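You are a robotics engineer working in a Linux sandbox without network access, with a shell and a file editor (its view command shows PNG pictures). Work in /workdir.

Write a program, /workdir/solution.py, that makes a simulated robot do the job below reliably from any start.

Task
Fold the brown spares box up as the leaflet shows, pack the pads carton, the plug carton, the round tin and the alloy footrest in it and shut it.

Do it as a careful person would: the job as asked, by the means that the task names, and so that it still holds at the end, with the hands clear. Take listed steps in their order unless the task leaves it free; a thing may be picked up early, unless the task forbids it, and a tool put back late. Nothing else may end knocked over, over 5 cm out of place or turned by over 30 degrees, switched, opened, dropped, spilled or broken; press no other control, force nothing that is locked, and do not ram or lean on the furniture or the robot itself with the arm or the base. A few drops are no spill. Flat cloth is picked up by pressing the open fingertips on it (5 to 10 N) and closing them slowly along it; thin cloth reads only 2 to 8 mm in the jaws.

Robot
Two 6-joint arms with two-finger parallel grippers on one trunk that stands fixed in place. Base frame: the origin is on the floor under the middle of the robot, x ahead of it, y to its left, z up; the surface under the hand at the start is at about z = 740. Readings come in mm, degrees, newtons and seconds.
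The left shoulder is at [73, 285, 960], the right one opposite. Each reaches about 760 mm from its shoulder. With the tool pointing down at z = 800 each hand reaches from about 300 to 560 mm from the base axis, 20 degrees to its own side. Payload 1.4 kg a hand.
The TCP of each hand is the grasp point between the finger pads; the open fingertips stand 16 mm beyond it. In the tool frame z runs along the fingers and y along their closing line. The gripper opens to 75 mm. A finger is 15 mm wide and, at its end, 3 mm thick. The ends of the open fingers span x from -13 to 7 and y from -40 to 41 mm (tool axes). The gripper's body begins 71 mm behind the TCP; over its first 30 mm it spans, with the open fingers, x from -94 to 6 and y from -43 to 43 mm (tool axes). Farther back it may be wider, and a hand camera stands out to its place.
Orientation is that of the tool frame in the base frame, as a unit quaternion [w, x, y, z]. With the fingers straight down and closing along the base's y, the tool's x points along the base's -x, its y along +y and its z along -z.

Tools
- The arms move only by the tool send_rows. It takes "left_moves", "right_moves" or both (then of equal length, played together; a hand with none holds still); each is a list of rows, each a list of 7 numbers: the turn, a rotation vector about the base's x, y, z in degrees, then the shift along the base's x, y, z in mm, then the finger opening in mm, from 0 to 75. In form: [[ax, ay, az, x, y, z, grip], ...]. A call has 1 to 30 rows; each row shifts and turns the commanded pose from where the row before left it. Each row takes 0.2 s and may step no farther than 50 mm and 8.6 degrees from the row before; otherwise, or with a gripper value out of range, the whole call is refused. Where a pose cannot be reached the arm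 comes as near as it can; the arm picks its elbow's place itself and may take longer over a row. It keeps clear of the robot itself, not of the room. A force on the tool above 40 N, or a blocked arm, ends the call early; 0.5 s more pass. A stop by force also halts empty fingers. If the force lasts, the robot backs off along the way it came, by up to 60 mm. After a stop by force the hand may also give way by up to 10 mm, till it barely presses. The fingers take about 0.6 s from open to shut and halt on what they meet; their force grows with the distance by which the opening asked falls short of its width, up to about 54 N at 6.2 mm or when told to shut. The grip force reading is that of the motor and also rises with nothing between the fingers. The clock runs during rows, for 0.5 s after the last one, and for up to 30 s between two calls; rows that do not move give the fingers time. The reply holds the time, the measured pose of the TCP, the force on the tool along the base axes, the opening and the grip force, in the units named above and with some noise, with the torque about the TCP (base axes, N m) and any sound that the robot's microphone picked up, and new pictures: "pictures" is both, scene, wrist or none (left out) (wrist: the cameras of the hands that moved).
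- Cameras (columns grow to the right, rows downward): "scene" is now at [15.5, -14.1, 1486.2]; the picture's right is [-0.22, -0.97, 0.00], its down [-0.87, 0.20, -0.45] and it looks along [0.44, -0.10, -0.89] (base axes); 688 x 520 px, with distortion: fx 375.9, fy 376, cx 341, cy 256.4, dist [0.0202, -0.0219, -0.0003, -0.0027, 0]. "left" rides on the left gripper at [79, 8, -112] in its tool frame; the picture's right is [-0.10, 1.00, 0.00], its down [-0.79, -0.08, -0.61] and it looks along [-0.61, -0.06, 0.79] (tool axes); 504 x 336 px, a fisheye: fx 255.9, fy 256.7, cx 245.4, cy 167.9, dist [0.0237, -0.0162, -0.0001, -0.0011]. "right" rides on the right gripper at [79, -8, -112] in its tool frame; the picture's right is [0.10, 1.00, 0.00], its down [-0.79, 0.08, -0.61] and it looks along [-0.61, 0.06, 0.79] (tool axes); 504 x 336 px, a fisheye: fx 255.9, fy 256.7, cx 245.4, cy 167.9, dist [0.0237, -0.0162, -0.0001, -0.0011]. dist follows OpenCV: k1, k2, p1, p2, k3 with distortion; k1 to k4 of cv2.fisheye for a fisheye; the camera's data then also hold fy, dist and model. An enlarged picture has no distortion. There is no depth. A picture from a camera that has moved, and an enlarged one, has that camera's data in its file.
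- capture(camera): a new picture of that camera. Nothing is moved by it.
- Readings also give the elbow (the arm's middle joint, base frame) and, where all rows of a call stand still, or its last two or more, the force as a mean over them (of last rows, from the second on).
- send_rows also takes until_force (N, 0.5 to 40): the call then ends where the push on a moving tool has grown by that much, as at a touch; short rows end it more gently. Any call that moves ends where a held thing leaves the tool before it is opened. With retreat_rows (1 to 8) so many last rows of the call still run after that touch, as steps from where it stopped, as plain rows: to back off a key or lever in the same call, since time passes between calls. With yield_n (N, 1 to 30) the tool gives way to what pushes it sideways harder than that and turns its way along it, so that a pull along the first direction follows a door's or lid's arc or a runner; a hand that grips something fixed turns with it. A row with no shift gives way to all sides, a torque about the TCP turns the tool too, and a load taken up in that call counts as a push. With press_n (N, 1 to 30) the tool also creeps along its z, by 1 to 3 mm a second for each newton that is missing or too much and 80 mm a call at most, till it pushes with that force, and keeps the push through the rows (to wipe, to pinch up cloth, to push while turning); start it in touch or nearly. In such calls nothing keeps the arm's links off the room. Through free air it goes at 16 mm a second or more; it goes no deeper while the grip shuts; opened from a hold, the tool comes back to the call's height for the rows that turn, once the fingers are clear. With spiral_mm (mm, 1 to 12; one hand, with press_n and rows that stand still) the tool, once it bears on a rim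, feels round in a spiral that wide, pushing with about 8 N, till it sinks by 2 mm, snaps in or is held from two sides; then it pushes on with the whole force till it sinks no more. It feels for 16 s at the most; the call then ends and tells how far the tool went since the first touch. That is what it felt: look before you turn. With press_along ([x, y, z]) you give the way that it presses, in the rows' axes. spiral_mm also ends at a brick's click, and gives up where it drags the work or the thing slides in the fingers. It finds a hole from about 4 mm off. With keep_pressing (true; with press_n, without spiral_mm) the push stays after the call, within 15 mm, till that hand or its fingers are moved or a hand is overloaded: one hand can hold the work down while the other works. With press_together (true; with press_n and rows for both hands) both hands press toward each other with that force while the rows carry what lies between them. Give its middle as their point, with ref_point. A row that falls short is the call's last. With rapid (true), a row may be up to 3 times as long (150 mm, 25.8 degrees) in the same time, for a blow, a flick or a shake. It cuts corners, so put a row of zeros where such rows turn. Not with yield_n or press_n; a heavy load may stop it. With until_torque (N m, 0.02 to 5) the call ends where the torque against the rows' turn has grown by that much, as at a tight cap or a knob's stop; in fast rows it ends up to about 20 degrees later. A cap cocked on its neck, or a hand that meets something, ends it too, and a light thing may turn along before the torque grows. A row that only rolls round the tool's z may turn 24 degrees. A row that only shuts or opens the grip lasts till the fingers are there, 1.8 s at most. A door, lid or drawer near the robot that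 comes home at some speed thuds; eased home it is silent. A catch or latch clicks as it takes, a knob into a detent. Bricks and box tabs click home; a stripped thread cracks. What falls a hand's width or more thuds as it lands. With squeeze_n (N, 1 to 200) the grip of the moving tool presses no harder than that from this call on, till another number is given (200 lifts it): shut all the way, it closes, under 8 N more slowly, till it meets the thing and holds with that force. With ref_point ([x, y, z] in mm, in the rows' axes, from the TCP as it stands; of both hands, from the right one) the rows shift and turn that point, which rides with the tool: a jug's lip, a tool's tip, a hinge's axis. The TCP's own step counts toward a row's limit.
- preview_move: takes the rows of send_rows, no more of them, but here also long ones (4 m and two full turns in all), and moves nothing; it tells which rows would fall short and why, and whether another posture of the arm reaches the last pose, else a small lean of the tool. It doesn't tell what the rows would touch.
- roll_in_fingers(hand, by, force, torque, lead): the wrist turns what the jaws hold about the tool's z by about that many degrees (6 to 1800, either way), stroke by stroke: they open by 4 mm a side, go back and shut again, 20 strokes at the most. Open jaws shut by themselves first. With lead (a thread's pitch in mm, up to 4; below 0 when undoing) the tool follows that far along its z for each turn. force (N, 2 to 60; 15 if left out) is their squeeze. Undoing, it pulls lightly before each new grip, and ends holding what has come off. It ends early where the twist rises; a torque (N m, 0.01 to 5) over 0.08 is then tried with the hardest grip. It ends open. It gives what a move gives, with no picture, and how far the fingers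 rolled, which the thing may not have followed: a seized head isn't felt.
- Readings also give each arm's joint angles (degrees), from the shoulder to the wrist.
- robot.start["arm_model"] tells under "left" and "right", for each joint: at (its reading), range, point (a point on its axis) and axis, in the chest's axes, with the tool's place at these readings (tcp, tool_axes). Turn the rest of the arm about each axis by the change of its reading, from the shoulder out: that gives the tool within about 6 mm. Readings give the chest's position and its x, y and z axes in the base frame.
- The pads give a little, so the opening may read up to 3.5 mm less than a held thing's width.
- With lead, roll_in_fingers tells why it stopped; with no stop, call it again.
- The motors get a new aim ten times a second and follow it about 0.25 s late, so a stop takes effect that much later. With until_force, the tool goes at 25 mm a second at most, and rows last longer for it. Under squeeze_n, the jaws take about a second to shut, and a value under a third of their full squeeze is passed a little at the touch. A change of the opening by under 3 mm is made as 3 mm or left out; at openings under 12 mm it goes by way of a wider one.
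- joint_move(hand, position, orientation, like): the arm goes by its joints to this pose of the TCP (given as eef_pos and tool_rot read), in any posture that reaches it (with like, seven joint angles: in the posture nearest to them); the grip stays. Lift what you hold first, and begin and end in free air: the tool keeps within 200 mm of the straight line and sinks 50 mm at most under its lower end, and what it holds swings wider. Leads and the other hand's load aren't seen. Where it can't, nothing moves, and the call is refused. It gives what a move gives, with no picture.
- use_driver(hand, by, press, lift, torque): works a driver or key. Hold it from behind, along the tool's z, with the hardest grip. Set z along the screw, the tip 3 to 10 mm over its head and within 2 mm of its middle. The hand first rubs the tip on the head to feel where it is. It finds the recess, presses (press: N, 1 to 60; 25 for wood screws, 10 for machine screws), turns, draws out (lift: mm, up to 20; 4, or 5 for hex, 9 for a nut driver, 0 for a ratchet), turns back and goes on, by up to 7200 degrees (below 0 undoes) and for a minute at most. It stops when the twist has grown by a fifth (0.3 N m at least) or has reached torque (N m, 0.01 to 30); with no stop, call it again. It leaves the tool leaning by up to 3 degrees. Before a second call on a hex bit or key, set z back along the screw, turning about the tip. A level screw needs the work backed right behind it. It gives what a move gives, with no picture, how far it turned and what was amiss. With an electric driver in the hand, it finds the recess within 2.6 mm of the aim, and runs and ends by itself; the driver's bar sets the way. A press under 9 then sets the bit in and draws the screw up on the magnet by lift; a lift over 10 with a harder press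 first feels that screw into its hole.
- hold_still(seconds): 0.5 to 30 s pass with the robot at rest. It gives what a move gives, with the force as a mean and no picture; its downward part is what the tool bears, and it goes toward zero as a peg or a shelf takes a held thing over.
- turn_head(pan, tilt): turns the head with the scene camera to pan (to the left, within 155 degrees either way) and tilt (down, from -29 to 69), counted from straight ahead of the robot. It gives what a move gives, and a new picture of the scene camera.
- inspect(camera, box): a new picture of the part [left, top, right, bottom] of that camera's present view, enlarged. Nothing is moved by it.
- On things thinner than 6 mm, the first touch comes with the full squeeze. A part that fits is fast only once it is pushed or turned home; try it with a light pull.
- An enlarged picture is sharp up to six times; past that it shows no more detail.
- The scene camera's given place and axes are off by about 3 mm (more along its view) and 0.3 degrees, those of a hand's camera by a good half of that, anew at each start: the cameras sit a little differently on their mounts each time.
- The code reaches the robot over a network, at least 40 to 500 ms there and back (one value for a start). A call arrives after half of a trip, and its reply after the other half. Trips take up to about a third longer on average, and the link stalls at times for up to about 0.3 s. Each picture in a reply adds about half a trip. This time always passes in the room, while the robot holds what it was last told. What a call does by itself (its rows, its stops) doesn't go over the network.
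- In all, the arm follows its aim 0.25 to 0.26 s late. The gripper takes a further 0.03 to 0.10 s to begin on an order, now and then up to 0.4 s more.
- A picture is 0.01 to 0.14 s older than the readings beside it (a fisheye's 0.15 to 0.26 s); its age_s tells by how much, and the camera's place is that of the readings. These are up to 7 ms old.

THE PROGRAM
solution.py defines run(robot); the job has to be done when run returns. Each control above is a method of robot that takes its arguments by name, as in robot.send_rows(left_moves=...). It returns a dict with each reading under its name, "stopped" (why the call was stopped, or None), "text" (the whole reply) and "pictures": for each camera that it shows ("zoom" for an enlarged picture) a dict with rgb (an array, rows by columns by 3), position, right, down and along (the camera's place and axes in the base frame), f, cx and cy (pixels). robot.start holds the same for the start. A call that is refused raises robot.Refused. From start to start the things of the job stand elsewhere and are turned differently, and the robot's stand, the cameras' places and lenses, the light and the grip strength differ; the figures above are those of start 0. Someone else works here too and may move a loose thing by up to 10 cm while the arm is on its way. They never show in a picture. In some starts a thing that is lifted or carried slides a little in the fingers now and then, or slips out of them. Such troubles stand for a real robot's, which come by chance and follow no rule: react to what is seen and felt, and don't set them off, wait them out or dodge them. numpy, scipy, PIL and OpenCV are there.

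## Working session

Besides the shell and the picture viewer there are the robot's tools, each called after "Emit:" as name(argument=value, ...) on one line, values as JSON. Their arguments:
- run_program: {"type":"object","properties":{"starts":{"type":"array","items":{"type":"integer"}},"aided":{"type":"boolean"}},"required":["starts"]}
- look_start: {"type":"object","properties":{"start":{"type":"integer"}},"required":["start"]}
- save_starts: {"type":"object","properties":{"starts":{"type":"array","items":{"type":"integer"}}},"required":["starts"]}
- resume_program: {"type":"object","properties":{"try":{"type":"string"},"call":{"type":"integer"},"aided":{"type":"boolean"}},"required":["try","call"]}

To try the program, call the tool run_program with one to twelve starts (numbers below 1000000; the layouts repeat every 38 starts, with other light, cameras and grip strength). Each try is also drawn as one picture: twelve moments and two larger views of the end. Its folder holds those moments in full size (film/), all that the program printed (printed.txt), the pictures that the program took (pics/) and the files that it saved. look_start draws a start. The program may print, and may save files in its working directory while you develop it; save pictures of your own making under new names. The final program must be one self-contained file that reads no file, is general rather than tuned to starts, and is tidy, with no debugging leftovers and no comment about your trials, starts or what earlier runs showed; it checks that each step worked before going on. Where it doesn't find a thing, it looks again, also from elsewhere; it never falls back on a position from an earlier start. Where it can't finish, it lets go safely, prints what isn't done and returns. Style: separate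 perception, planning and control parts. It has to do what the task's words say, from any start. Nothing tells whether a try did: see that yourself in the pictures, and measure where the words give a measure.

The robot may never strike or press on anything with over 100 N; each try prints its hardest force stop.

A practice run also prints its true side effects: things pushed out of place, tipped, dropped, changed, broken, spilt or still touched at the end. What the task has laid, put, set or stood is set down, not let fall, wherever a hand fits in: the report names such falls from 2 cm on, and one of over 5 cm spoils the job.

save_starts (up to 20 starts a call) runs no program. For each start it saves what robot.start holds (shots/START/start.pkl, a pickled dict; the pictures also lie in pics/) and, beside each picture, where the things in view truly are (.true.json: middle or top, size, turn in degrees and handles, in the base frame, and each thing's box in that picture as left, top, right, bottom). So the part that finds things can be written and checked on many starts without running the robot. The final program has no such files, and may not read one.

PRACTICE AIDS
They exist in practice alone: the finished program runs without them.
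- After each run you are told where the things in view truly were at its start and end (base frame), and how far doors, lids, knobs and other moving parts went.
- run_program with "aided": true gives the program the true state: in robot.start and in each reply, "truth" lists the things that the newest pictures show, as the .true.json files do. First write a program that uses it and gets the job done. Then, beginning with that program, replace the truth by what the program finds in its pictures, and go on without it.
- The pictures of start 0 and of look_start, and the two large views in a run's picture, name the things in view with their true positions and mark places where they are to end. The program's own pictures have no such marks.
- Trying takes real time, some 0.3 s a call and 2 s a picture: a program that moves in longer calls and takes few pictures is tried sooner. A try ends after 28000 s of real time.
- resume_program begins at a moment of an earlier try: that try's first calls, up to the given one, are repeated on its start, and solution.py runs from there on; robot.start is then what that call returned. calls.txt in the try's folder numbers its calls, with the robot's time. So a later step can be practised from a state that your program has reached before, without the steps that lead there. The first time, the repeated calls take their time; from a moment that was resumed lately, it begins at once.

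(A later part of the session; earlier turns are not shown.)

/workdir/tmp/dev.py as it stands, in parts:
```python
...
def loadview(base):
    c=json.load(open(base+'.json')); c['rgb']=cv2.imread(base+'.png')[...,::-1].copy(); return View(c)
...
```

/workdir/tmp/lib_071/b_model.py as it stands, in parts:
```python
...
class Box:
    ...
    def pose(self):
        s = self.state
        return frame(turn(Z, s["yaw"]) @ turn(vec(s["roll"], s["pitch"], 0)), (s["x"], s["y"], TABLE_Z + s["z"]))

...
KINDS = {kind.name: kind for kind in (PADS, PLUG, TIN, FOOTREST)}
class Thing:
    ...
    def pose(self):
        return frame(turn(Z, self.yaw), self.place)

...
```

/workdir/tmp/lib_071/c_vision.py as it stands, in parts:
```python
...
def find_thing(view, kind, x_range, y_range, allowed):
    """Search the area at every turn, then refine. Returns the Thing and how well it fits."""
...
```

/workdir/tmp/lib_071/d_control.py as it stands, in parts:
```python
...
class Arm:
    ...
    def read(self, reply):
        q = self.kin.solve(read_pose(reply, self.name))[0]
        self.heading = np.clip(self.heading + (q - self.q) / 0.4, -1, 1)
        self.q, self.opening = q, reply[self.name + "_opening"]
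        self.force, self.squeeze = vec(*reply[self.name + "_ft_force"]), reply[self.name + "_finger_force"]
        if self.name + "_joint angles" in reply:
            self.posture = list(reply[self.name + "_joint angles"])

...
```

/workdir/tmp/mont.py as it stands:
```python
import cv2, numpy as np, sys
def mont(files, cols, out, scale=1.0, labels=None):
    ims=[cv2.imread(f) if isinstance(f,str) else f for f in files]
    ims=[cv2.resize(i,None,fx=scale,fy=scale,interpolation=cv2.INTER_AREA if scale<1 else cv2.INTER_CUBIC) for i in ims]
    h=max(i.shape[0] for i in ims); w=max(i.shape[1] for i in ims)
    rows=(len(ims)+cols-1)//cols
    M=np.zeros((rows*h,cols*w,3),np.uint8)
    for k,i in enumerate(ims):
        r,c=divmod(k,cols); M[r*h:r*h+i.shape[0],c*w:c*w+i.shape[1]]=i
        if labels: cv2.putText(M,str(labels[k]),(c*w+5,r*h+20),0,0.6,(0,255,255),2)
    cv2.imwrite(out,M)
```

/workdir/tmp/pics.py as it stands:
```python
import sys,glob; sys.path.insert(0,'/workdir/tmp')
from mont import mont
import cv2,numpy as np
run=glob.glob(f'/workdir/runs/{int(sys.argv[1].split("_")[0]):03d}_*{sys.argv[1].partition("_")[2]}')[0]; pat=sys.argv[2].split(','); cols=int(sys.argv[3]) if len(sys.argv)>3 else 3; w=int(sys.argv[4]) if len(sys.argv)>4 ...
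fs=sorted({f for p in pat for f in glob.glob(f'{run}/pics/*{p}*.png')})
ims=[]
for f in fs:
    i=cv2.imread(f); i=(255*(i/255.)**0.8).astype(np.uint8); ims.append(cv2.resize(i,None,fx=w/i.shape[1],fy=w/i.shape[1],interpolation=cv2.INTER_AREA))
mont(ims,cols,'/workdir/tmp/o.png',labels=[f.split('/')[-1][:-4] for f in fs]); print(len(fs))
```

```bash
cd /workdir; sed -n 45,85p runs/071_start147/calls.txt | cut -c1-260; ls runs/071_start147/pics | grep png | sed -n 8,40p; grep -n "def rake_way" -A45 lib/f_plan.py
```

```text
45 148.8 s capture
46 154.6 s send_rows
47 154.8 s inspect
48 168.6 s send_rows
49 168.7 s capture
50 174.3 s send_rows
51 174.5 s inspect
52 187.6 s send_rows
53 187.8 s capture
54 193.7 s send_rows
55 193.9 s inspect
56 207.5 s send_rows
57 207.7 s capture
58 213.4 s send_rows
59 213.6 s inspect
60 227.1 s send_rows
61 227.3 s capture
62 233.1 s send_rows
63 233.2 s inspect
64 247.2 s send_rows
65 247.4 s capture
66 253.3 s send_rows
67 253.5 s inspect
68 267.2 s send_rows
69 267.4 s capture
70 273.2 s send_rows
71 273.4 s inspect
72 286.8 s send_rows
73 286.9 s capture
74 293.0 s send_rows
75 293.1 s inspect
76 306.0 s send_rows
77 306.2 s capture
78 312.0 s send_rows
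79 312.2 s inspect
80 325.8 s send_rows
81 326.0 s capture
82 331.7 s send_rows
83 331.9 s inspect
84 340.3 s capture
85 341.0 s inspect
009_right.png
012_right.png
014_right.png
017_right.png
026_right.png
029_right.png
039_right.png
042_right.png
051_right.png
054_right.png
056_zoom.png
059_right.png
061_zoom.png
064_right.png
066_zoom.png
069_right.png
071_zoom.png
074_right.png
076_zoom.png
079_right.png
081_zoom.png
084_right.png
086_zoom.png
089_right.png
091_zoom.png
094_right.png
096_zoom.png
099_right.png
101_zoom.png
104_right.png
106_zoom.png
107_scene.png
108_zoom.png
316:def rake_way(arm, thing, bench, obstacles):
317-    """The shut fingers behind a thing that cannot be taken where it lies, and their shift that brings it nearer or into the
318-    open; None if there is no way."""
319-    standing = [hull for hull in obstacles if hull[:, 2].max() > TABLE_Z + 6]
320-    out = (thing.place - arm.kin.base) * (1, 1, 0)
321-    across = thing.pose[:3, 1] * np.sign(thing.pose[:3, 1] @ out)
322-    inward = -across if across @ unit(out) > 0.7 and not thing.kind.round else -unit(out)
323-    nearer = [110 * inward] if np.linalg.norm(out) > 480 else []
324-    aside = [turn(Z, thing.yaw + angle)[:, 0] * length for length in (85, 120, 150) for angle in range(0, 360, 90)]
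325-    for shift in nearer + [shift for shift in aside if frees(arm, thing, shift - 11 * unit(shift), bench, standing)]:
326-        way = unit(shift)
327-        tip = thing.place - way * (((thing.place - thing.hull()) @ way).max() + 11) + Z * 11
328-        for lean, yaw in product((25, 10, 35, 42, 48, 53), (90, -90)):
329-            pose = hand(azimuth(-way) + yaw, (azimuth(out), lean), tip)
330-            if hand_fits(arm, pose, 0, standing, 2.0) and arm.margin(frame(pos=shift) @ pose) > 2:
331-                return pose, shift
332-    return None
```

```bash
cd /workdir; tail -75 runs/071_start143/calls.txt | cut -c1-200; grep -n "def lower_lid" -B2 -A120 lib/h_fold.py
```

```text
1126 2725.6 s send_rows
1127 2727.0 s send_rows
1128 2731.2 s send_rows
1129 2734.1 s send_rows
1130 2735.9 s send_rows
1131 2737.4 s send_rows
1132 2738.8 s send_rows
1133 2740.3 s send_rows
1134 2741.9 s send_rows
1135 2743.7 s send_rows
1136 2745.4 s send_rows
1137 2746.8 s send_rows
1138 2749.7 s send_rows
1139 2752.3 s send_rows
1140 2756.6 s send_rows
1141 2759.5 s send_rows
1142 2761.3 s send_rows
1143 2762.8 s send_rows
1144 2764.2 s send_rows
1145 2765.6 s send_rows
1146 2767.2 s send_rows
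1147 2769.0 s send_rows
1148 2770.7 s send_rows
1149 2772.1 s send_rows
1150 2774.3 s send_rows
1151 2775.9 s send_rows
1152 2776.2 s inspect
1153 2778.8 s send_rows
1154 2783.1 s send_rows
1155 2785.9 s send_rows
1156 2787.6 s send_rows
1157 2789.0 s send_rows
1158 2790.4 s send_rows
1159 2791.8 s send_rows
1160 2793.5 s send_rows
1161 2795.3 s send_rows
1162 2797.0 s send_rows
1163 2798.4 s send_rows
1164 2800.6 s send_rows
1165 2802.0 s send_rows
1166 2802.3 s inspect
1167 2804.9 s send_rows
1168 2809.2 s send_rows
1169 2812.1 s send_rows
1170 2813.9 s send_rows
1171 2815.3 s send_rows
1172 2816.7 s send_rows
1173 2818.1 s send_rows
1174 2819.8 s send_rows
1175 2821.6 s send_rows
1176 2823.2 s send_rows
1177 2824.7 s send_rows
1178 2826.9 s send_rows
1179 2828.5 s send_rows
1180 2828.8 s inspect
1181 2831.4 s send_rows
1182 2835.7 s send_rows
1183 2838.5 s send_rows
1184 2840.3 s send_rows
1185 2841.8 s send_rows
1186 2843.2 s send_rows
1187 2844.6 s send_rows
1188 2846.2 s send_rows
1189 2848.1 s send_rows
1190 2849.7 s send_rows
1191 2851.1 s send_rows
1192 2853.3 s send_rows
1193 2855.0 s send_rows
1194 2855.2 s inspect
1195 2856.4 s joint_move
1196 2859.3 s send_rows
1197 2860.3 s joint_move
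1198 2862.7 s send_rows
1199 2867.0 s send_rows
1200 2869.6 s send_rows
337-        tell(self.rig, "back")  # dev
338-
339:    def lower_lid(self):
340-        """While the right hand steadies the box, the left stands the back wall up and brings the lid half down. A lid that
341-        has been bent before would fold too soon, so it is pushed close to its crease."""
342-        box, path = self.box, []
343-        if box["lid"] < 20:
344-            path = self.push_lid((50, 8, 110, -48), (70, 10, 95, -48, 1.5, 36), (92, 12, 86, -48, 2.4, 72), (92, 30, 86, -48, 2.8, 72))
345-        elif box["back"] < 75:
346-            path = [lid_touch(box, back, 40, 14, -48, push) for back, push in ((20, 0), (45, 1), (60, 3), (75, 4), (92, 4))]
347-            self.travel(self.left, raised(path[0].pose, 30), 0)
348-        else:
349-            self.travel(self.left, drawn_back(lid_stance(box, 41, 0, 0).pose, 55), 72)
350-        self.hold(self.right, over_front(box, -16, 60).pose, 12)
351-        self.rig.move(self.left, *path, lid_stance(box, 41, 2.5, 3), lid_stance(box, 50, 3, 2.5), speed=90)
352-        tell(self.rig, " half", self.left, box.pose)  # dev
353-        self.rig.hold_measured([self.right], 8)
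354-        self.holder = None
355-        self.rig.move(self.right, over_front(box, 15, 78), over_front(box, 45, 90), speed=130)
356-        if self.left.miss[2] > 14:
357-            raise Failure("the lid's wings do not go inside")
358-
359-    def reopen_lid(self):
360-        """The left hand keeps the back wall up while the right fingers lift the lid again by its flap's edge."""
361-        box = self.box
362-        self.rig.move_both({self.left: [lid_stance(box, 52, 3, 3)], self.right: [over_front(box, 50, 85)]}, speed=80)
363-        self.rig.move(self.right, *(over_front(box, u, z) for u, z in ((45, 45), (9, 48), (7, 68), (-8, 92), (-10, 116), (50, 105))),
364-                      speed=90)
365-        tell(self.rig, " reopened", self.right, box.pose)  # dev
366-
367-    def steer_flap(self, deeper):
368-        """The back of the right finger bends the flap well in by its edge; its tip then rides down on the flap's face as the
369-        left hand lowers the lid. Returns whether the lid came down, with the flap inside the front wall."""
370-        left, right, box, back = self.left, self.right, self.box, self.box.pose[:3, 1]
371-        self.rig.move_both({left: [lid_stance(box, 64, 3.5, 1.5)], right: [over_front(box, 40, 80, -15)]}, speed=90, free=True)
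372-        tell(self.rig, " low", left, box.pose)  # dev
373-        seat, extra = left.miss, 0.0
374-        for lid, down, u, z, lean, push in FLAP_WAY:
375-            for _ in range(3):
376-                if self.rig.move_both({left: [lid_stance(box, lid, down, push + 0.5)],
377-                                       right: [over_front(box, u - deeper, z, lean, push + extra)]}, speed=50):
378-                    raise Failure("the hands were stopped at the lid")
379-                short = max(0.0, (left.miss - seat) @ back) - right.miss @ back
380-                extra = np.clip(extra + 0.15 * short, -3, 5)
381-                tell(self.rig, " flap %d/%d short %.0f extra %.1f" % (lid, u, short, extra), right, box.pose)  # dev
382-                tell(self.rig, "   left", left, box.pose)  # dev
383-                if short < 4 or lid > 75:
384-                    break
385-            if (left.miss - seat)[2] > 4.5:
386-                self.rig.move_both({left: [lid_stance(box, 64, 8, 4)], right: [over_front(box, -16, 72, -25, 4)]}, speed=50)
387-                tell(self.rig, " back up", left, box.pose)  # dev
388-                return False
389-        out = frame(pos=right.miss) @ right.goal
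390-        self.rig.move_both({left: [lid_stance(box, 83, 8, 2.5, 55)] * 2,
391-                            right: [frame(pos=back * -14 + Z * 6) @ out, frame(pos=back * -50 + Z * 20) @ out]}, speed=50)
392-        tell(self.rig, " out", left, box.pose)  # dev
393-        self.rig.move(right, over_front(box, 45, 125, -50), speed=110, free=True)
394-        return np.linalg.norm(left.miss - seat) < 11 and self.eyes.overhang(**SHUT) < 9
395-
396-    def shut_lid(self):
397-        """Bring the lid down with its flap inside the front wall, and press it home."""
398-        self.lower_lid()
399-        for n, deeper in enumerate((0, 5, -3, 2, 8)):
400-            if n or self.box["lid"] > 20:
401-                self.reopen_lid()
402-            if self.steer_flap(deeper):
403-                break
404-        else:
405-            raise Failure("the flap does not go inside the front wall")
406-        box, right = self.box, self.right
407-        self.rig.move(right, over_front(box, -25, 108, -35), speed=110, free=True)
408-        for press in (3, 7, 13):
409-            self.rig.move(right, *[over_front(box, -25, 56, -35, 0, press)] * 2, speed=40)
410-            tell(self.rig, " home %d" % press, right, box.pose)  # dev
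411-            if right.miss[2] < 0.5:
412-                break
413-        self.rig.move(self.left, self.left.goal, drawn_back(self.left.goal, 60), speed=70)
414-        self.rig.move(right, over_front(box, -25, 58, -35), over_front(box, -10, 120, -35), speed=60)
415-        tell(self.rig, "shut")  # dev
```

```bash
cd /workdir; python3 tmp/pics.py 071_start147 054_right,056_zoom,059_right,064_right 2 640; grep -n "def spot" -A32 lib/*.py; grep -n "def find" -A40 lib/g_*.py lib/c_*.py lib/d_*.py lib/b_*.py 2>/dev/null | head -150; cat tmp/dev.py
```

```text
4
lib/e_eyes.py:168:    def spot(self, arm, thing, others, reach=125):
lib/e_eyes.py-169-        """Look for a thing with the wrist camera, round the place where it should be."""
lib/e_eyes.py-170-        x, y, _ = thing.place
lib/e_eyes.py-171-        seen = self.find(self.wrist(arm), thing.kind, (x - reach, x + reach), (y - reach, y + reach), others)
lib/e_eyes.py-172-        return seen and seen.turned(thing.yaw + (0 if thing.kind.round else wrap(2 * (seen.yaw - thing.yaw)) / 2))
lib/e_eyes.py-173-
lib/e_eyes.py-174-
lib/e_eyes.py-175-def box_points(box, names=PANELS):
lib/e_eyes.py-176-    frames = box.frames()
lib/e_eyes.py-177-    return np.concatenate([apply(frames[n], np.c_[PANELS[n].outline, np.zeros(len(PANELS[n].outline))]) for n in names])
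lib/c_vision.py:85:def find_box(view, shapes, yaws):
lib/c_vision.py-86-    """Match the outline of each of these boxes at each turn. Returns the best, and the share of it that looks like card."""
lib/c_vision.py-87-    scale, x0, y0, half = 0.25, -300.0, -800.0, 100
lib/c_vision.py-88-    card, seen = top_view(view, card_mask(view.rgb).astype(np.float32), (x0, 1200), (y0, 1200), TABLE_Z, scale)
lib/c_vision.py-89-    seen[:int((PLATE_SHADOW - x0) * scale)] = False
lib/c_vision.py-90-    evidence = np.where(seen, 1.6 * card - 0.6, 0).astype(np.float32)
lib/c_vision.py-91-    best = None
lib/c_vision.py-92-    for box, yaw in product(shapes, yaws):
lib/c_vision.py-93-        shape = shadow(box.changed(yaw=yaw), view.pose[:3, 3], scale, half)
lib/c_vision.py-94-        rim = cv2.dilate(shape, np.ones((7, 7))) - shape
lib/c_vision.py-95-        _, score, _, (col, row) = cv2.minMaxLoc(cv2.matchTemplate(evidence, shape - rim, cv2.TM_CCORR))
lib/c_vision.py-96-        if best is None or score > best[0]:
lib/c_vision.py-97-            patch = np.s_[row:row + 2 * half + 1, col:col + 2 * half + 1]
lib/c_vision.py-98-            share = (card[patch] * seen[patch] * shape).sum() / shape.sum()
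lib/c_vision.py-99-            best = score, box.changed(x=x0 + (row + half) / scale, y=y0 + (col + half) / scale, yaw=yaw), share
lib/c_vision.py-100-    return best[1:]
lib/c_vision.py-101-
lib/c_vision.py-102-
lib/c_vision.py-103-def card_beyond(view, box):
lib/c_vision.py-104-    """How many square centimetres of card stand out beyond the outline that the box should have."""
lib/c_vision.py-105-    scale, half = 0.5, 200
lib/c_vision.py-106-    ranges = [(box[axis] - half / scale, box[axis] + (half + 0.5) / scale) for axis in "xy"]
lib/c_vision.py-107-    card = top_view(view, card_mask(view.rgb).astype(np.float32), *ranges, TABLE_Z, scale)[0] > 0.5
lib/c_vision.py-108-    shape = cv2.dilate(shadow(box, view.pose[:3, 3], scale, half), np.ones((5, 5)))
lib/c_vision.py-109-    labels = cv2.connectedComponents((card | (shape > 0)).astype(np.uint8))[1]
lib/c_vision.py-110-    beyond = ((labels == labels[half, half]) & (shape == 0)).astype(np.uint8)
lib/c_vision.py-111-    return cv2.morphologyEx(beyond, cv2.MORPH_OPEN, np.ones((2, 2))).sum() / scale ** 2 / 100
lib/c_vision.py-112-
lib/c_vision.py-113-
lib/c_vision.py-114-class Fit:
lib/c_vision.py-115-    """Fits the box's edges to a picture. free: the box's unknowns with their spreads;
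lib/c_vision.py-116-    camera: the spreads (mm, degrees) of the camera's own pose, if that is unknown too."""
lib/c_vision.py-117-
lib/c_vision.py-118-    def __init__(self, view, box, free=None, camera=None, blocked=None, pivot=None, skip=()):
lib/c_vision.py-119-        self.view, self.start, self.blocked = view, box, blocked
lib/c_vision.py-120-        self.used = np.array([name not in skip for name in PANELS])[EDGE_PANEL]
lib/c_vision.py-121-        self.names = list(free or {})
lib/c_vision.py-122-        spreads = [free[name] for name in self.names]
lib/c_vision.py-123-        self.spreads = vec(*spreads, *(np.repeat(camera, 3) if camera else ()))
lib/c_vision.py-124-        self.values = np.zeros(len(self.spreads))
lib/c_vision.py-125-        self.pivot = view.pose[:3, 3] if pivot is None else pivot
--
lib/c_vision.py:271:def find_thing(view, kind, x_range, y_range, allowed):
lib/c_vision.py-272-    """Search the area at every turn, then refine. Returns the Thing and how well it fits."""
lib/c_vision.py-273-    yaws, scale = np.arange(-180, 180, 5.0), 1.0
lib/c_vision.py-274-    for _ in range(2):
lib/c_vision.py-275-        x0, y0 = x_range[0] - 55, y_range[0] - 55
lib/c_vision.py-276-        rgb, seen = top_view(view, view.rgb, (x0, x_range[1] + 55), (y0, y_range[1] + 55), TABLE_Z + kind.level, scale)
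lib/c_vision.py-277-        maps, best = features(rgb, scale), None
lib/c_vision.py-278-        maps["edges"] *= seen[..., None]
lib/c_vision.py-279-        xs, ys = x0 + np.indices(seen.shape)[0] / scale, y0 + np.indices(seen.shape)[1] / scale
lib/c_vision.py-280-        ok = (x_range[0] <= xs) & (xs <= x_range[1]) & (y_range[0] <= ys) & (ys <= y_range[1]) & allowed(xs, ys)
lib/c_vision.py-281-        for yaw in [0.0] if kind.round else yaws:
lib/c_vision.py-282-            scores = match(kind, maps, yaw, scale) * ok
lib/c_vision.py-283-            at = np.unravel_index(scores.argmax(), scores.shape)
lib/c_vision.py-284-            if best is None or scores[at] > best[1]:
lib/c_vision.py-285-                best = Thing(kind, xs[at], ys[at], yaw), float(scores[at])
lib/c_vision.py-286-        x, y, _ = best[0].place
lib/c_vision.py-287-        x_range, y_range, yaws, scale = (x - 4, x + 4), (y - 4, y + 4), best[0].yaw + np.arange(-6, 6.1, 1.0), 2.0
lib/c_vision.py-288-    return best
lib/c_vision.py-289-
lib/c_vision.py-290-
lib/c_vision.py:291:def find_bench(view):
lib/c_vision.py-292-    """The x of the bench's front edge (or of the plate that hides it) and the y of its right end."""
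lib/c_vision.py-293-    x0, y0 = PLATE_SHADOW + 15, -620.0
lib/c_vision.py-294-    grey = np.log(top_view(view, view.rgb, (x0, 760), (y0, -100), TABLE_Z, 0.5)[0].mean(2) + 25)
lib/c_vision.py-295-    grey = cv2.GaussianBlur(grey, (0, 0), 1.0)
lib/c_vision.py-296-    across = np.percentile(np.abs(grey[50:, 3:] - grey[50:, :-3]), 65, axis=0)[:150]
lib/c_vision.py-297-    end = across.argmax() if across.max() > 0.06 else 0
lib/c_vision.py-298-    along = np.percentile(np.abs(grey[3:, end + 5:] - grey[:-3, end + 5:]), 25, axis=1)[:70]
lib/c_vision.py-299-    edge = np.nonzero(along > 0.08)[0]
lib/c_vision.py-300-    return x0 + (2 * edge[-1] if len(edge) else 0), y0 + 2 * end + 3
lib/c_vision.py-301-
lib/c_vision.py-302-
lib/c_vision.py:303:def find_leaflet(view):
lib/c_vision.py-304-    """The leaflet, found by the long white edge on which it stands, as a list of convex point sets: empty if it isn't near."""
lib/c_vision.py-305-    scale, x0, y0, half = 0.25, 200.0, -500.0, 65
lib/c_vision.py-306-    rgb, _ = top_view(view, view.rgb, (x0, 1100), (y0, 900), TABLE_Z, scale)
lib/c_vision.py-307-    white = np.clip(rgb.min(2) / np.percentile(view.rgb.min(2), 97) * 4 - 2, 0, 1).astype(np.float32)
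lib/c_vision.py-308-    best = None
lib/c_vision.py-309-    for yaw in np.arange(-35, 36, 1.0):
lib/c_vision.py-310-        shape = np.zeros((2 * half + 1, 2 * half + 1), np.float32)
lib/c_vision.py-311-        for (front, back, wider), value in (((-16, 16, 25), -1.0), ((0, 16, 0), 1.0)):
lib/c_vision.py-312-            loop = rectangle(front, back, -LEAFLET_WIDTH / 2 - wider, LEAFLET_WIDTH / 2 + wider) @ turn(Z, yaw)[:2, :2].T
lib/c_vision.py-313-            cv2.fillPoly(shape, [np.round(16 * (loop * scale + half))[:, ::-1].astype(np.int32)], value, shift=4)
lib/c_vision.py-314-        _, score, _, (col, row) = cv2.minMaxLoc(cv2.filter2D(white, -1, shape / (shape > 0).sum()))
lib/c_vision.py-315-        if best is None or score > best[0]:
lib/c_vision.py-316-            best = score, frame(turn(Z, yaw), (x0 + row / scale, y0 + col / scale, TABLE_Z))
lib/c_vision.py-317-    return [apply(best[1], LEAFLET)] if best[0] > 0.5 else []
import sys,glob,json,pickle,os
sys.path.insert(0,'/workdir/tmp')
from mont import mont
for f in sorted(glob.glob('/workdir/lib/[a-j]_*.py')): exec(compile(open(f).read(),f,'exec'))
np.set_printoptions(linewidth=200,suppress=True,precision=1)
TRUTH={}; log=print; truth_of=lambda r:{}; tell=seen=lambda *a,**k:None
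def loadview(base):
    c=json.load(open(base+'.json')); c['rgb']=cv2.imread(base+'.png')[...,::-1].copy(); return View(c)
def startof(s): return pickle.load(open(f'/workdir/shots/{s%38}/start.pkl','rb'))
def truthof(s):
    T={}
    for c in ('scene','left','right'):
        for t in json.load(open(f'/workdir/shots/{s%38}/pics/000_{c}.true.json'))['things']: T[t['name']]=t
    return T
class Stub:
    def __init__(s,n): s.start=startof(n); s.calls=0
def jobof(n): return Job(Stub(n))
def _unflat(o, seen, robot):
    if isinstance(o, tuple) and o and isinstance(o[0], str) and o[0][:1] == '@':
        if o[0] == '@robot': return robot
        if o[0] == '@ref': return seen[o[1]]
        x = seen[o[1]] = object.__new__(globals()[o[2]]); x.__dict__.update(_unflat(o[3], seen, robot)); return x
    if isinstance(o, dict): return {k: _unflat(v, seen, robot) for k, v in o.items()}
    if isinstance(o, (list, tuple)): return type(o)(_unflat(v, seen, robot) for v in o)
    return o
def ckof(path): return _unflat(pickle.load(open(path,'rb'))[1],{},None)
def draw(view,box,cam=None,fit=None,k=1.0,col=(0,255,0)):
    im=cv2.resize(view.rgb[...,::-1].copy(),None,fx=k,fy=k,interpolation=cv2.INTER_CUBIC)
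    fr=box.frames()
    for n,p in PANELS.items():
        o=p.outline; pts=np.concatenate([np.linspace(a,b,8) for a,b in zip(o,np.roll(o,-1,0))])
        uv=(view.project(apply(fr[n],np.c_[pts,np.full(len(pts),CARD)]),cam)+0.5)*k-0.5
        cv2.polylines(im,[np.round(np.clip(uv,-5e3,5e3)*8).astype(np.int32)],True,col,1,cv2.LINE_AA,3)
    if fit is not None and fit.count:
        for p,g in zip(fit.pixels,fit.good): cv2.circle(im,tuple(int(x) for x in (p+0.5)*k),1,(255,255,0) if g else (0,0,255),-1)
    return im
```

View /workdir/tmp/o.png

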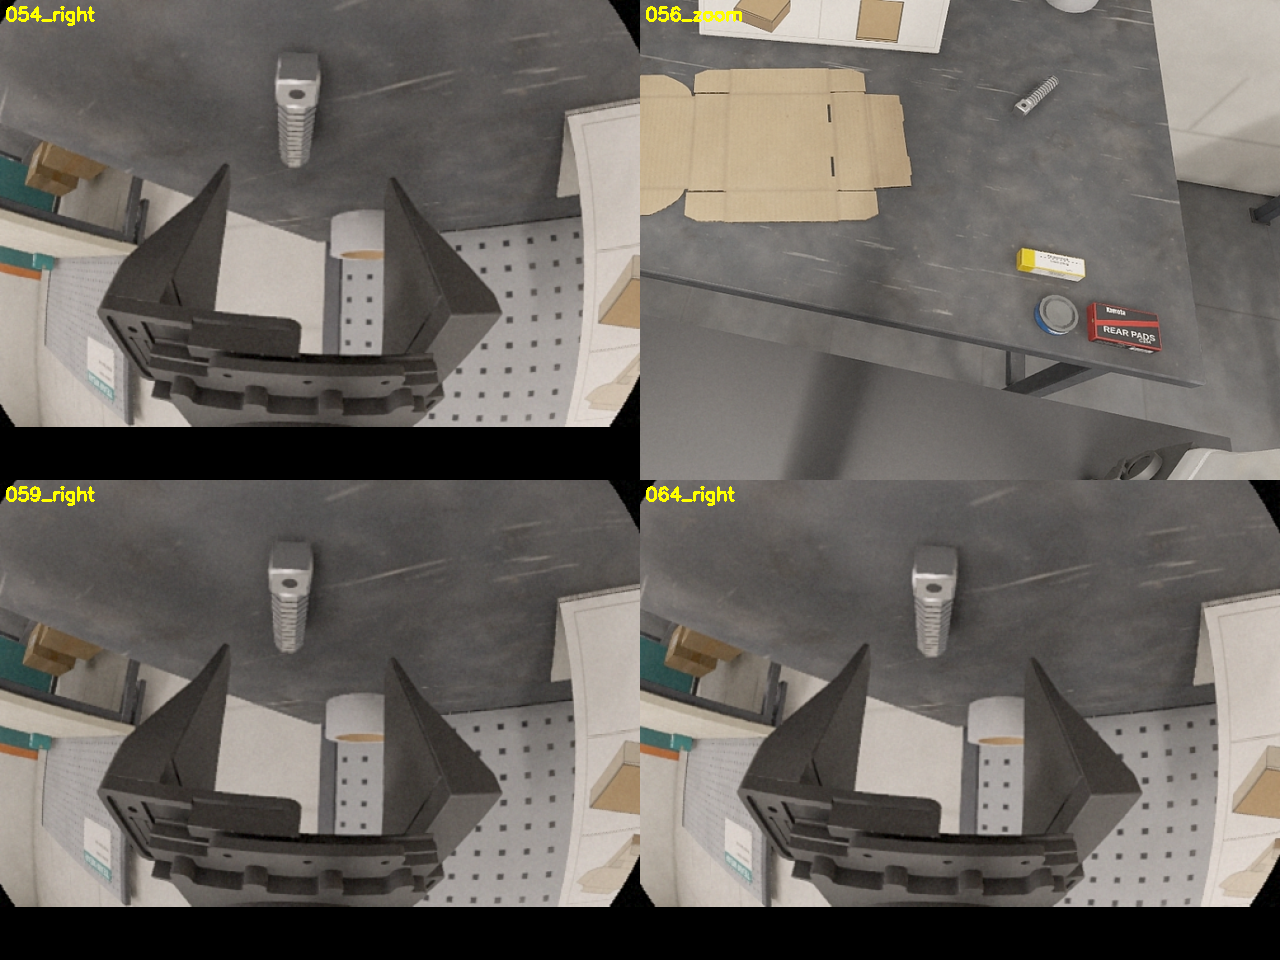

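```bash
cd /workdir; sed -n 150,173p lib/e_eyes.py; sed -n 225,270p lib/c_vision.py; grep -n "Kind(" lib/*.py; for r in 058 059 060 061 062 063 064 065 066 067 068 069 070 071; do n=$(ls -d runs/${r}_* 2>/dev/null | wc -l); [ $n -gt 0 ] && echo $r n=$n $(stat -c %y runs/${r}_*/solution.py | sort | head -1 | cut -c1-19) '->' $(stat -c %y runs/${r}_*/film.png | sort | cut -c12-19 | tr '\n' ' '); done; stat -c '%y %n' tmp/final_071.py
```

```text
        self.doubt = np.diag([2.5 ** 2, 2.5 ** 2, 0.8 ** 2])
        return self.fit.support > 0.6

    def overhang(self, **folds):
        """How many square centimetres of card stand out beyond the outline that the box has with these folds."""
        box = self.box.changed(**folds)
        area = card_beyond(self.zoom(box_points(box), 60), box)
        log("   overhang %.1f" % area)  # dev
        return area

    def find(self, view, kind, x_range, y_range, others):
        """The thing of that kind within the area and clear of the other things, or None."""
        def allowed(xs, ys):
            return np.all([xs > -np.inf] + [np.hypot(xs - o.place[0], ys - o.place[1]) > 25 for o in others], axis=0)
        thing, score = find_thing(view, kind, x_range, y_range, allowed)
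        log("   find", kind.name, "%.2f" % score, thing.place[:2].round(), round(thing.yaw))  # dev
        return Thing(kind, *thing.place[:2], thing.yaw, CARD * self.box.holds(thing.place)) if score > 0.37 else None

    def spot(self, arm, thing, others, reach=125):
        """Look for a thing with the wrist camera, round the place where it should be."""
        x, y, _ = thing.place
        seen = self.find(self.wrist(arm), thing.kind, (x - reach, x + reach), (y - reach, y + reach), others)
        return seen and seen.turned(thing.yaw + (0 if thing.kind.round else wrap(2 * (seen.yaw - thing.yaw)) / 2))

            self.cov = np.linalg.inv(normal)
            self.errors = np.sqrt(np.diag(self.cov))
            self.good = strong & (np.abs(offsets - slopes @ step) < 1.5)
            self.panels, self.pixels = panels, pixels + offsets[:, None] * normals
            self.support, self.count = self.good.mean(), int(self.good.sum())
            if reach <= 3:
                break
            reach = max(3.0, 0.65 * reach)
        self.box, self.camera = self.unpack(self.values)
        return self


# ======================================================================
# Perception: the things to pack, and the leaflet
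# ======================================================================

def features(rgb, scale):
    """Of a top view: each edge's direction as a doubled angle, and how red, yellow and ribbed it is."""
    image = cv2.GaussianBlur(rgb.astype(np.float32), (0, 0), 0.5 * scale)
    logs = np.log(image + 25)
    dx, dy = (cv2.Sobel(logs, cv2.CV_32F, *order) * scale / 8 for order in ((0, 1), (1, 0)))
    energy = (dx * dx + dy * dy).mean(2) + 0.03 ** 2
    r, g, b = cv2.split(logs)
    return {"edges": np.dstack([(dy * dy - dx * dx).mean(2) / energy, -2 * (dx * dy).mean(2) / energy]),
            "red": np.clip(3 * (r - np.maximum(g, b) - 0.25), 0, 1), "yellow": np.clip(3 * (g - b - 0.45), 0, 1),
            "ribbed": cv2.GaussianBlur(np.clip(25 * np.sqrt(energy) - 0.85, 0, 1) * (np.abs(r - b) < 0.2), (0, 0), 2 * scale)}


def match(kind, maps, yaw, scale):
    """How well the thing's top, turned by yaw, fits each place of a top view (1 at best)."""
    half = int(scale * (np.hypot(*kind.size[:2]) / 2 + 2))

    def grid(points):
        return np.round(16 * (points @ turn(Z, yaw)[:2, :2].T * scale + half))[..., ::-1].astype(np.int32)
    edges = np.zeros((2 * half + 1, 2 * half + 1, 2), np.float32)
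    for a, b in grid(kind.lines):
        angle = 2 * np.arctan2(*(b - a))
        cv2.line(edges, a.tolist(), b.tolist(), (np.cos(angle), np.sin(angle)), 1, shift=4)
    edges /= np.linalg.norm(edges, axis=2).sum()
    scores = cv2.filter2D(maps["edges"][..., 0], -1, edges[..., 0]) + cv2.filter2D(maps["edges"][..., 1], -1, edges[..., 1])
    if kind.shade is None:
        return scores
    patch = cv2.fillPoly(np.zeros(edges.shape[:2], np.float32), [grid(kind.patch)], 1.0, shift=4)
    return scores * (0.3 + 0.7 * cv2.filter2D(maps[kind.shade], -1, patch / patch.sum()))


lib/b_model.py:125:PADS = Kind("pads carton", (82, 48, 21), 21, sides(rectangle(-40.5, 40.5, -23.8, 23.8)) + sides(BAND)[::2], "red", BAND)
lib/b_model.py:126:PLUG = Kind("plug carton", (85, 26, 20), 20,
lib/b_model.py:129:TIN = Kind("round tin", (48, 48, 20), 20, sides(circle(24)) + sides(circle(19.3)) + sides(circle(16.3)))
lib/b_model.py:130:FOOTREST = Kind("alloy footrest", (96, 20, 20), 18,
058 n=1 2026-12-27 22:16:27 -> 00:00:00
059 n=1 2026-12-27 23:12:54 -> 00:00:00
060 n=1 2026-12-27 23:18:04 -> 00:00:00
061 n=1 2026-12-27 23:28:52 -> 00:00:00
062 n=1 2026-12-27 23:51:32 -> 00:00:00
063 n=12 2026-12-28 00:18:48 -> 00:00:00 00:00:00 00:00:00 00:00:00 00:00:00 00:00:00 00:00:00 00:00:00 00:00:00 00:00:00 00:00:00 00:00:00
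064 n=1 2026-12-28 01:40:12 -> 00:00:00
065 n=1 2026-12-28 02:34:01 -> 00:00:00
066 n=1 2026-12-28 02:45:46 -> 00:00:00
067 n=1 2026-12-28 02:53:58 -> 00:00:00
068 n=1 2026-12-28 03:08:34 -> 00:00:00
069 n=12 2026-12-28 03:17:26 -> 00:00:00 00:00:00 00:00:00 00:00:00 00:00:00 00:00:00 00:00:00 00:00:00 00:00:00 00:00:00 00:00:00 00:00:00
070 n=12 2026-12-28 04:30:56 -> 00:00:00 00:00:00 00:00:00 00:00:00 00:00:00 00:00:00 00:00:00 00:00:00 00:00:00 00:00:00 00:00:00 00:00:00
071 n=12 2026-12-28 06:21:36 -> 00:00:00 00:00:00 00:00:00 00:00:00 00:00:00 00:00:00 00:00:00 00:00:00 00:00:00 00:00:00 00:00:00 00:00:00
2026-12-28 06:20:03.733467424 +0000 tmp/final_071.py
```

```bash
cd /workdir; cat > tmp/t147.py <<'E'
exec(open('/workdir/tmp/dev.py').read())
k=KINDS['alloy footrest']
for p in ('054','059','064','069','084'):
    v=loadview(f'runs/071_start147/pics/{p}_right')
    t,s=find_thing(v,k,(545,795),(-409,-159),lambda x,y:np.ones(x.shape,bool))
    print(p,t.place,t.yaw,round(s,3),v.pose[:3,3])
E
timeout 60 python3 tmp/t147.py
```

```text
054 [ 683.  -293.5  740. ] -35.0 0.262 [ 533.9 -182.5  853.9]
059 [ 690.5 -299.5  740. ] -36.0 0.247 [ 534.4 -180.1  854.1]
064 [ 670.5 -287.5  740. ] 148.0 0.181 [ 532.1 -181.9  849.6]
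069 [ 679.  -294.5  740. ] 146.0 0.221 [ 531.  -179.4  850.1]
084 [ 662.  -282.5  740. ] -35.0 0.226 [ 536.8 -182.6  850.7]
```

```bash
cd /workdir; cat lib/j_job.py; grep -n "class Worker" -A30 lib/*.py | cut -c1-170; ls -t exp | head -5; cat tmp/build.sh; cat tmp/final.py; cat exp/full.py
```

```text
# ======================================================================
# The job: its steps in order, each with its check
# ======================================================================

class Job(Folder, Packer):
    """The whole job. Each step can be begun again after a failure."""

    def steps(self):
        """The inner wall's crease is worked first: once the sides stand, the hand has no room for that."""
        return [("find the blank and the things", self.look_round),
                ("clear the bench", self.clear_bench),
                ("lay the blank out", self.lay_out),
                ("work the inner wall's crease", partial(self.crease, "inner", 0, -X, (360, 165), bend=0, least=28, most=88)),
                ("fold the far side up", partial(self.stand_up, "far", 35, (-10, -110), 28, 83.0)),
                ("fold the near side up", partial(self.stand_up, "near", 32, (-10, -110), 15, 81.0)),
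                ("turn the ears in", self.fold_ears),
                ("roll the front wall and lock it", self.fold_front),
                ("fold the lid's flap up", partial(self.crease, "flap", 0, -X, (380, -90), bend=25, least=48, room=30)),
                ("fold the lid's far wing up", partial(self.stand_up, "far_wing", 235, (-25, 138), 22, 94.0)),
                ("fold the lid's near wing up", partial(self.stand_up, "near_wing", 235, (-25, 138), 22, 94.0)),
                ("raise the back wall", self.fold_back),
                *[("pack the " + name, partial(self.pack, name)) for name in KINDS],
                ("shut the lid", self.close)]

    def look_round(self):
        self.take_stock()
        self.seek(*KINDS)
        self.survey(self.right)

    def lay_out(self):
        self.park(self.right)
        self.survey(self.left)
        self.bring(385, 125, 110)
        self.park(self.left)
        self.survey(self.right, 2)
        self.bring(375, 125, 40, yaw=5)

    def fold_ears(self):
        self.seek(*KINDS)
        self.clear_bench()
        self.bring(375, 14, 15, yaw=2)
        self.tuck_ears(self.left, ("near_back", "far_back"), (-10, -105))
        self.tuck_ears(self.right, ("far_front", "near_front"), (-10, 112))

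    def fold_front(self):
        if self.box["top"] < 75:
            self.bring(372, 22, 20, yaw=2, room=55)
            if self.box["front"] < 30:
                self.raise_front()
            before = self.box
            self.roll_front()
            self.eyes.expect(**LOCKED)
            if not self.as_expected(20):
                self.eyes.expect(**dict({name: before[name] for name in LOCKED}, front=50.0, top=35.0, inner=68.0))
                self.review(front=(0, 90), top=(0, 60), inner=(30, 90))
                raise Failure("the front wall has not locked")
        self.press_home()

    def fold_back(self):
        if self.box["back"] < 8:
            self.bring(385, -90, 25)
        if self.box["back"] < 25:
            self.raise_back()
        self.review(back=(0, 70))
        if self.box["back"] < 25:
            raise Failure("the back wall does not stay up")

    def close(self):
        self.park()
        if "lid" in self.done:
            self.eyes.choose([dict(back=back, lid=lid, flap=60.0) for back, lid in ((35, 3), (48, 38), (48, 52), (86, 75))] + [SHUT])
        self.review(**{name: (max(0, self.box[name] - 10), min(92, self.box[name] + 10)) for name in ("back", "lid")})
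        self.done.add("lid")
        self.travel(self.right, self.box.pose @ hand(0, (90, 50), (0, -120, 110)), 0)
        self.look(self.right)
        self.shut_lid()
        self.eyes.expect(**SHUT)
        if not self.as_expected(8):
            raise Failure("the lid does not stay shut")

    def as_expected(self, most):
        """Whether no more than so many square centimetres of card stand out beyond the outline that the box should have."""
        self.review()
        return self.eyes.overhang() < most and self.eyes.fit.support > 0.45

    def let_go(self):
        """Free both hands and take them clear of the work."""
        self.holder = None
        for arm in self.rig.arms:
            if distance(arm.goal, PARK[arm.name])[0] > 30:
                self.rig.hold_measured([arm], 4)
                if arm.opening > 14 and arm.squeeze > 8 and arm.grip < 5:
                    self.release(arm, False)
                low = max(0.0, TABLE_Z + 100 - arm.point(TIP)[2])
                out = drawn_back(arm.goal, min(low, 40.0))
                self.rig.move(arm, Step(arm.goal, min(75.0, arm.opening + 25) * (arm.opening > 1)), Step(arm.goal, wait=0.8),
                              out, raised(out, low - out[2, 3] + arm.goal[2, 3]), speed=80, loose=True, squeeze_n=200)
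        self.park()

    def attempt(self, step, tries=6):
        """Do a step; after a failure let go, look again and begin it anew. Returns whether it is done."""
        for self.retry in range(tries):
            try:
                if self.retry:
                    self.let_go()
                    if self.box:
                        self.review() or self.review(**self.eyes.doubtful({}))
                step()
                return True
            except (Failure, self.rig.robot.Refused) as trouble:
                print("Trouble:", trouble)
                log("TROUBLE", trouble)  # dev
        return False


def run(robot):
    job = Job(robot)
    steps = job.steps()
    while steps and job.attempt(steps[0][1]):
        steps.pop(0)
    job.attempt(job.let_go)
    print("Not done: " + "; ".join(name for name, _ in steps) if steps else "The box is folded, packed and shut.")
lib/g_hands.py:14:class Worker:
lib/g_hands.py-15-    """The robot at the bench: what all steps of the job share."""
lib/g_hands.py-16-
lib/g_hands.py-17-    def __init__(self, robot):
lib/g_hands.py-18-        self.rig = Rig(robot)
lib/g_hands.py-19-        self.eyes = Eyes(self.rig)
lib/g_hands.py-20-        self.left, self.right = self.rig.arms
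lib/g_hands.py-21-        self.holder, self.bench, self.leaflet, self.things, self.done = None, None, [], {}, set()
lib/g_hands.py-22-        self.retry = 0
lib/g_hands.py-23-
lib/g_hands.py-24-    @property
lib/g_hands.py-25-    def box(self):
lib/g_hands.py-26-        return self.eyes.box
lib/g_hands.py-27-
lib/g_hands.py-28-    def others(self, name):
lib/g_hands.py-29-        return [thing for key, thing in self.things.items() if key != name]
lib/g_hands.py-30-
lib/g_hands.py-31-    def obstacles(self, arm, without=None):
lib/g_hands.py-32-        other = self.rig.other(arm)
lib/g_hands.py-33-        return (other.hulls(other.pose, other.opening) + self.leaflet + [thing.hull() for thing in self.others(without)]
lib/g_hands.py-34-                + (self.box.slabs() if self.box else []))
lib/g_hands.py-35-
lib/g_hands.py-36-    def travel(self, arm, pose, grip=None, speed=200.0):
lib/g_hands.py-37-        samples = free_way(arm, pose, arm.grip if grip is None else grip, self.obstacles(arm), speed)
lib/g_hands.py-38-        if self.rig.play({arm: samples}, free=True):
lib/g_hands.py-39-            raise Failure("the %s arm was stopped on its way" % arm.name)
lib/g_hands.py-40-
lib/g_hands.py-41-    def park(self, *arms):
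lib/g_hands.py-42-        for arm in arms or self.rig.arms:
lib/g_hands.py-43-            if distance(arm.goal, PARK[arm.name])[0] > 30:
lib/g_hands.py-44-                self.travel(arm, PARK[arm.name])
lid.py
mid.py
common.py
full.py
e18.py
#!/bin/bash
# usage: build.sh experiment.py [checkpoint.pkl ...]
cd /workdir; cat lib/[a-k]_*.py exp/common.py $1 > solution.py
shift
if [ -n "$1" ]; then python3 -c "
import base64,zlib,sys
print('CK =',repr([base64.b64encode(zlib.compress(open(f,'rb').read())).decode() for f in sys.argv[1:]]))" "$@" >> solution.py; fi
python3 -m py_compile solution.py
import glob, re, sys
text = "".join(open(f).read() for f in sorted(glob.glob('/workdir/lib/[a-j]_*.py')))
text = text.replace("    ref = None  # dev\n\n", "")
text = "".join(l for l in text.splitlines(True) if not l.rstrip().endswith("# dev"))
head = '''"""Folds the brown spares box up, packs the four things in it and shuts it.

Parts: geometry and the box's model; perception; control of the arms; planning of poses and paths; the job's steps.
"""
'''
text = head + text
assert not re.search(r"(?<![.\w])(log|tell|TRUTH|LAST|truth_of)\b|\.ref\b|[^.\w]seen\(", text), re.findall(r".*\b(?:log|tell|TRUTH|LAST|truth_of)\b.*", text)
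compile(text, 'solution.py', 'exec')
open(sys.argv[1] if len(sys.argv) > 1 else '/workdir/solution.py', 'w').write(text)
print(len(text.splitlines()), 'lines')
def run(robot):
    dev_run(robot)
```

```bash
cd /workdir; sed -n 15,140p runs/071_start134/calls.txt | awk '{printf "%s:%s ", $1, substr($4,1,4)}'; echo; ls runs/071_start134/pics | grep png | sed -n 8,70p | tr '\n' ' '; echo; ls runs/071_start143/pics | grep png | tail -62 | tr '\n' ' '; echo; awk '$2>1700 && $2<2400' runs/071_start143/calls.txt | awk '{printf "%s@%d:%s ", $1,$2, substr($4,1,4)}'; cat runs/071_start143/printed.txt
```

```text
15:send 16:send 17:send 18:send 19:send 20:send 21:capt 22:send 23:capt 24:send 25:send 26:send 27:send 28:send 29:send 30:capt 31:send 32:capt 33:send 34:send 35:send 36:send 37:send 38:send 39:capt 40:send 41:capt 42:send 43:capt 44:send 45:capt 46:send 47:capt 48:send 49:capt 50:send 51:capt 52:send 53:capt 54:send 55:capt 56:send 57:capt 58:send 59:capt 60:send 61:capt 62:join 63:send 64:send 65:capt 66:insp 67:send 68:capt 69:send 70:capt 71:send 72:capt 73:send 74:capt 75:send 76:capt 77:send 78:capt 79:send 80:capt 81:send 82:capt 83:send 84:capt 85:send 86:capt 87:send 88:capt 89:send 90:capt 91:send 92:capt 93:send 94:capt 95:join 96:send 97:send 98:capt 99:insp 100:send 101:capt 102:send 103:capt 104:send 105:capt 106:send 107:insp 108:send 109:capt 110:send 111:insp 112:send 113:capt 114:send 115:insp 116:send 117:capt 118:send 119:capt 120:send 121:capt 122:send 123:capt 124:send 125:capt 126:send 127:insp 128:send 129:capt 130:send 131:capt 132:send 133:capt 134:send 135:capt 136:join 137:send 138:send 139:capt 140:insp 
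009_right.png 012_right.png 014_right.png 017_right.png 028_right.png 031_right.png 041_right.png 044_right.png 053_right.png 057_right.png 059_right.png 062_right.png 065_right.png 067_right.png 070_right.png 072_right.png 075_right.png 077_right.png 080_right.png 082_right.png 087_scene.png 088_zoom.png 090_right.png 093_right.png 095_right.png 098_right.png 100_right.png 103_right.png 105_right.png 107_right.png 110_right.png 112_right.png 115_right.png 117_right.png 119_right.png 122_right.png 126_scene.png 127_zoom.png 129_right.png 131_right.png 134_right.png 136_zoom.png 139_right.png 141_zoom.png 144_right.png 146_zoom.png 149_right.png 151_right.png 153_right.png 155_right.png 158_right.png 160_zoom.png 162_right.png 165_right.png 167_right.png 169_right.png 174_scene.png 175_zoom.png 177_right.png 179_right.png 187_right.png 190_left.png 192_left.png 
620_left.png 625_left.png 631_left.png 640_scene.png 641_zoom.png 643_right.png 645_right.png 653_zoom.png 655_right.png 657_right.png 665_zoom.png 667_right.png 670_right.png 674_zoom.png 676_right.png 678_right.png 685_right.png 687_right.png 689_right.png 696_right.png 699_right.png 701_right.png 708_right.png 710_right.png 712_right.png 719_right.png 721_scene.png 722_zoom.png 724_right.png 800_scene.png 801_zoom.png 802_scene.png 803_zoom.png 804_scene.png 805_scene.png 806_zoom.png 808_right.png 866_zoom.png 880_zoom.png 887_scene.png 888_zoom.png 889_scene.png 890_scene.png 891_zoom.png 893_right.png 895_scene.png 896_zoom.png 897_scene.png 898_zoom.png 900_right.png 933_zoom.png 947_zoom.png 962_zoom.png 985_scene.png 986_zoom.png 987_scene.png 988_scene.png 989_zoom.png 991_right.png 993_scene.png 994_zoom.png 996_right.png 
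620@1702:send 621@1702:capt 622@1707:send 623@1711:send 624@1714:send 625@1717:send 626@1721:send 627@1723:send 628@1723:capt 629@1727:send 630@1727:capt 631@1729:send 632@1730:capt 633@1734:send 634@1738:send 635@1741:send 636@1744:send 637@1748:send 638@1749:send 639@1750:capt 640@1754:send 641@1754:capt 642@1757:send 643@1757:capt 644@1760:send 645@1764:send 646@1769:send 647@1771:send 648@1776:send 649@1778:send 650@1778:capt 651@1780:send 652@1780:capt 653@1783:send 654@1783:capt 655@1788:send 656@1792:send 657@1797:send 658@1799:send 659@1803:send 660@1806:send 661@1806:capt 662@1812:send 663@1812:capt 664@1813:insp 665@1817:send 666@1817:capt 667@1820:send 668@1822:send 669@1823:send 670@1826:send 671@1832:send 672@1833:join 673@1835:send 674@1838:send 675@1840:send 676@1841:send 677@1842:send 678@1844:send 679@1846:send 680@1847:send 681@1849:send 682@1852:send 683@1854:send 684@1859:send 685@1861:send 686@1863:send 687@1865:send 688@1866:send 689@1868:send 690@1869:send 691@1870:send 692@1872:send 693@1874:send 694@1876:send 695@1878:send 696@1881:send 697@1885:send 698@1888:send 699@1890:send 700@1891:send 701@1893:send 702@1894:send 703@1896:send 704@1897:send 705@1899:send 706@1902:send 707@1904:send 708@1909:send 709@1912:send 710@1913:send 711@1915:send 712@1916:send 713@1918:send 714@1920:send 715@1921:send 716@1922:send 717@1924:send 718@1926:send 719@1929:send 720@1931:send 721@1936:send 722@1938:send 723@1940:send 724@1942:send 725@1943:send 726@1945:send 727@1946:send 728@1947:send 729@1949:send 730@1950:send 731@1952:send 732@1954:send 733@1955:send 734@1958:send 735@1959:join 736@1962:send 737@1963:join 738@1966:send 739@1971:send 740@1974:send 741@1974:capt 742@1975:insp 743@1976:capt 744@1976:insp 745@1978:capt 746@1979:capt 747@1980:insp 748@1984:send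 749@1984:capt 750@1990:send 751@1991:send 752@1993:send 753@1996:send 754@1999:send 755@2000:join 756@2002:send 757@2004:send 758@2008:send 759@2011:send 760@2013:send 761@2014:send 762@2015:send 763@2017:send 764@2019:send 765@2020:send 766@2022:send 767@2023:send 768@2026:send 769@2029:send 770@2033:send 771@2036:send 772@2038:send 773@2039:send 774@2041:send 775@2042:send 776@2044:send 777@2046:send 778@2047:send 779@2049:send 780@2051:send 781@2054:send 782@2058:send 783@2061:send 784@2063:send 785@2064:send 786@2066:send 787@2067:send 788@2069:send 789@2071:send 790@2072:send 791@2074:send 792@2077:send 793@2079:send 794@2084:send 795@2086:send 796@2088:send 797@2090:send 798@2091:send 799@2092:send 800@2094:send 801@2096:send 802@2098:send 803@2099:send 804@2101:send 805@2103:send 806@2103:insp 807@2106:send 808@2110:send 809@2113:send 810@2115:send 811@2116:send 812@2117:send 813@2119:send 814@2120:send 815@2122:send 816@2124:send 817@2125:send 818@2128:send 819@2129:send 820@2130:insp 821@2131:join 822@2134:send 823@2135:join 824@2137:send 825@2141:send 826@2144:send 827@2144:capt 828@2145:insp 829@2146:capt 830@2147:capt 831@2147:insp 832@2151:send 833@2151:capt 834@2157:send 835@2157:capt 836@2158:insp 837@2158:capt 838@2159:insp 839@2164:send 840@2165:capt 841@2169:send 842@2170:send 843@2172:send 844@2175:send 845@2178:send 846@2179:join 847@2181:send 848@2183:send 849@2187:send 850@2190:send 851@2191:send 852@2193:send 853@2194:send 854@2196:send 855@2197:send 856@2199:send 857@2201:send 858@2202:send 859@2205:send 860@2208:send 861@2212:send 862@2215:send 863@2217:send 864@2218:send 865@2220:send 866@2221:send 867@2223:send 868@2224:send 869@2226:send 870@2228:send 871@2230:send 872@2231:send 873@2232:insp 874@2234:send 875@2239:send 876@2242:send 877@2243:send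 878@2245:send 879@2246:send 880@2247:send 881@2249:send 882@2251:send 883@2252:send 884@2254:send 885@2256:send 886@2258:send 887@2258:insp 888@2261:send 889@2265:send 890@2268:send 891@2270:send 892@2271:send 893@2272:send 894@2274:send 895@2275:send 896@2277:send 897@2279:send 898@2280:send 899@2283:send 900@2284:send 901@2284:insp 902@2287:send 903@2291:send 904@2294:send 905@2296:send 906@2297:send 907@2299:send 908@2300:send 909@2302:send 910@2303:send 911@2305:send 912@2306:send 913@2308:send 914@2309:send 915@2311:send 916@2312:send 917@2315:send 918@2316:join 919@2319:send 920@2320:join 921@2323:send 922@2327:send 923@2330:send 924@2330:capt 925@2331:insp 926@2332:capt 927@2332:capt 928@2333:insp 929@2337:send 930@2337:capt 931@2342:send 932@2342:capt 933@2343:insp 934@2346:send 935@2346:capt 936@2352:send 937@2354:send 938@2355:send 939@2358:send 940@2362:send 941@2363:join 942@2364:send 943@2366:send 944@2370:send 945@2373:send 946@2375:send 947@2376:send 948@2378:send 949@2379:send 950@2381:send 951@2383:send 952@2384:send 953@2386:send 954@2388:send 955@2391:send 956@2395:send 957@2398:send Trouble: the flap does not go inside the front wall
Trouble: the flap does not go inside the front wall
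Trouble: the flap does not go inside the front wall
Trouble: the flap does not go inside the front wall
Trouble: the flap does not go inside the front wall
Trouble: the flap does not go inside the front wall
Not done: shut the lid
```

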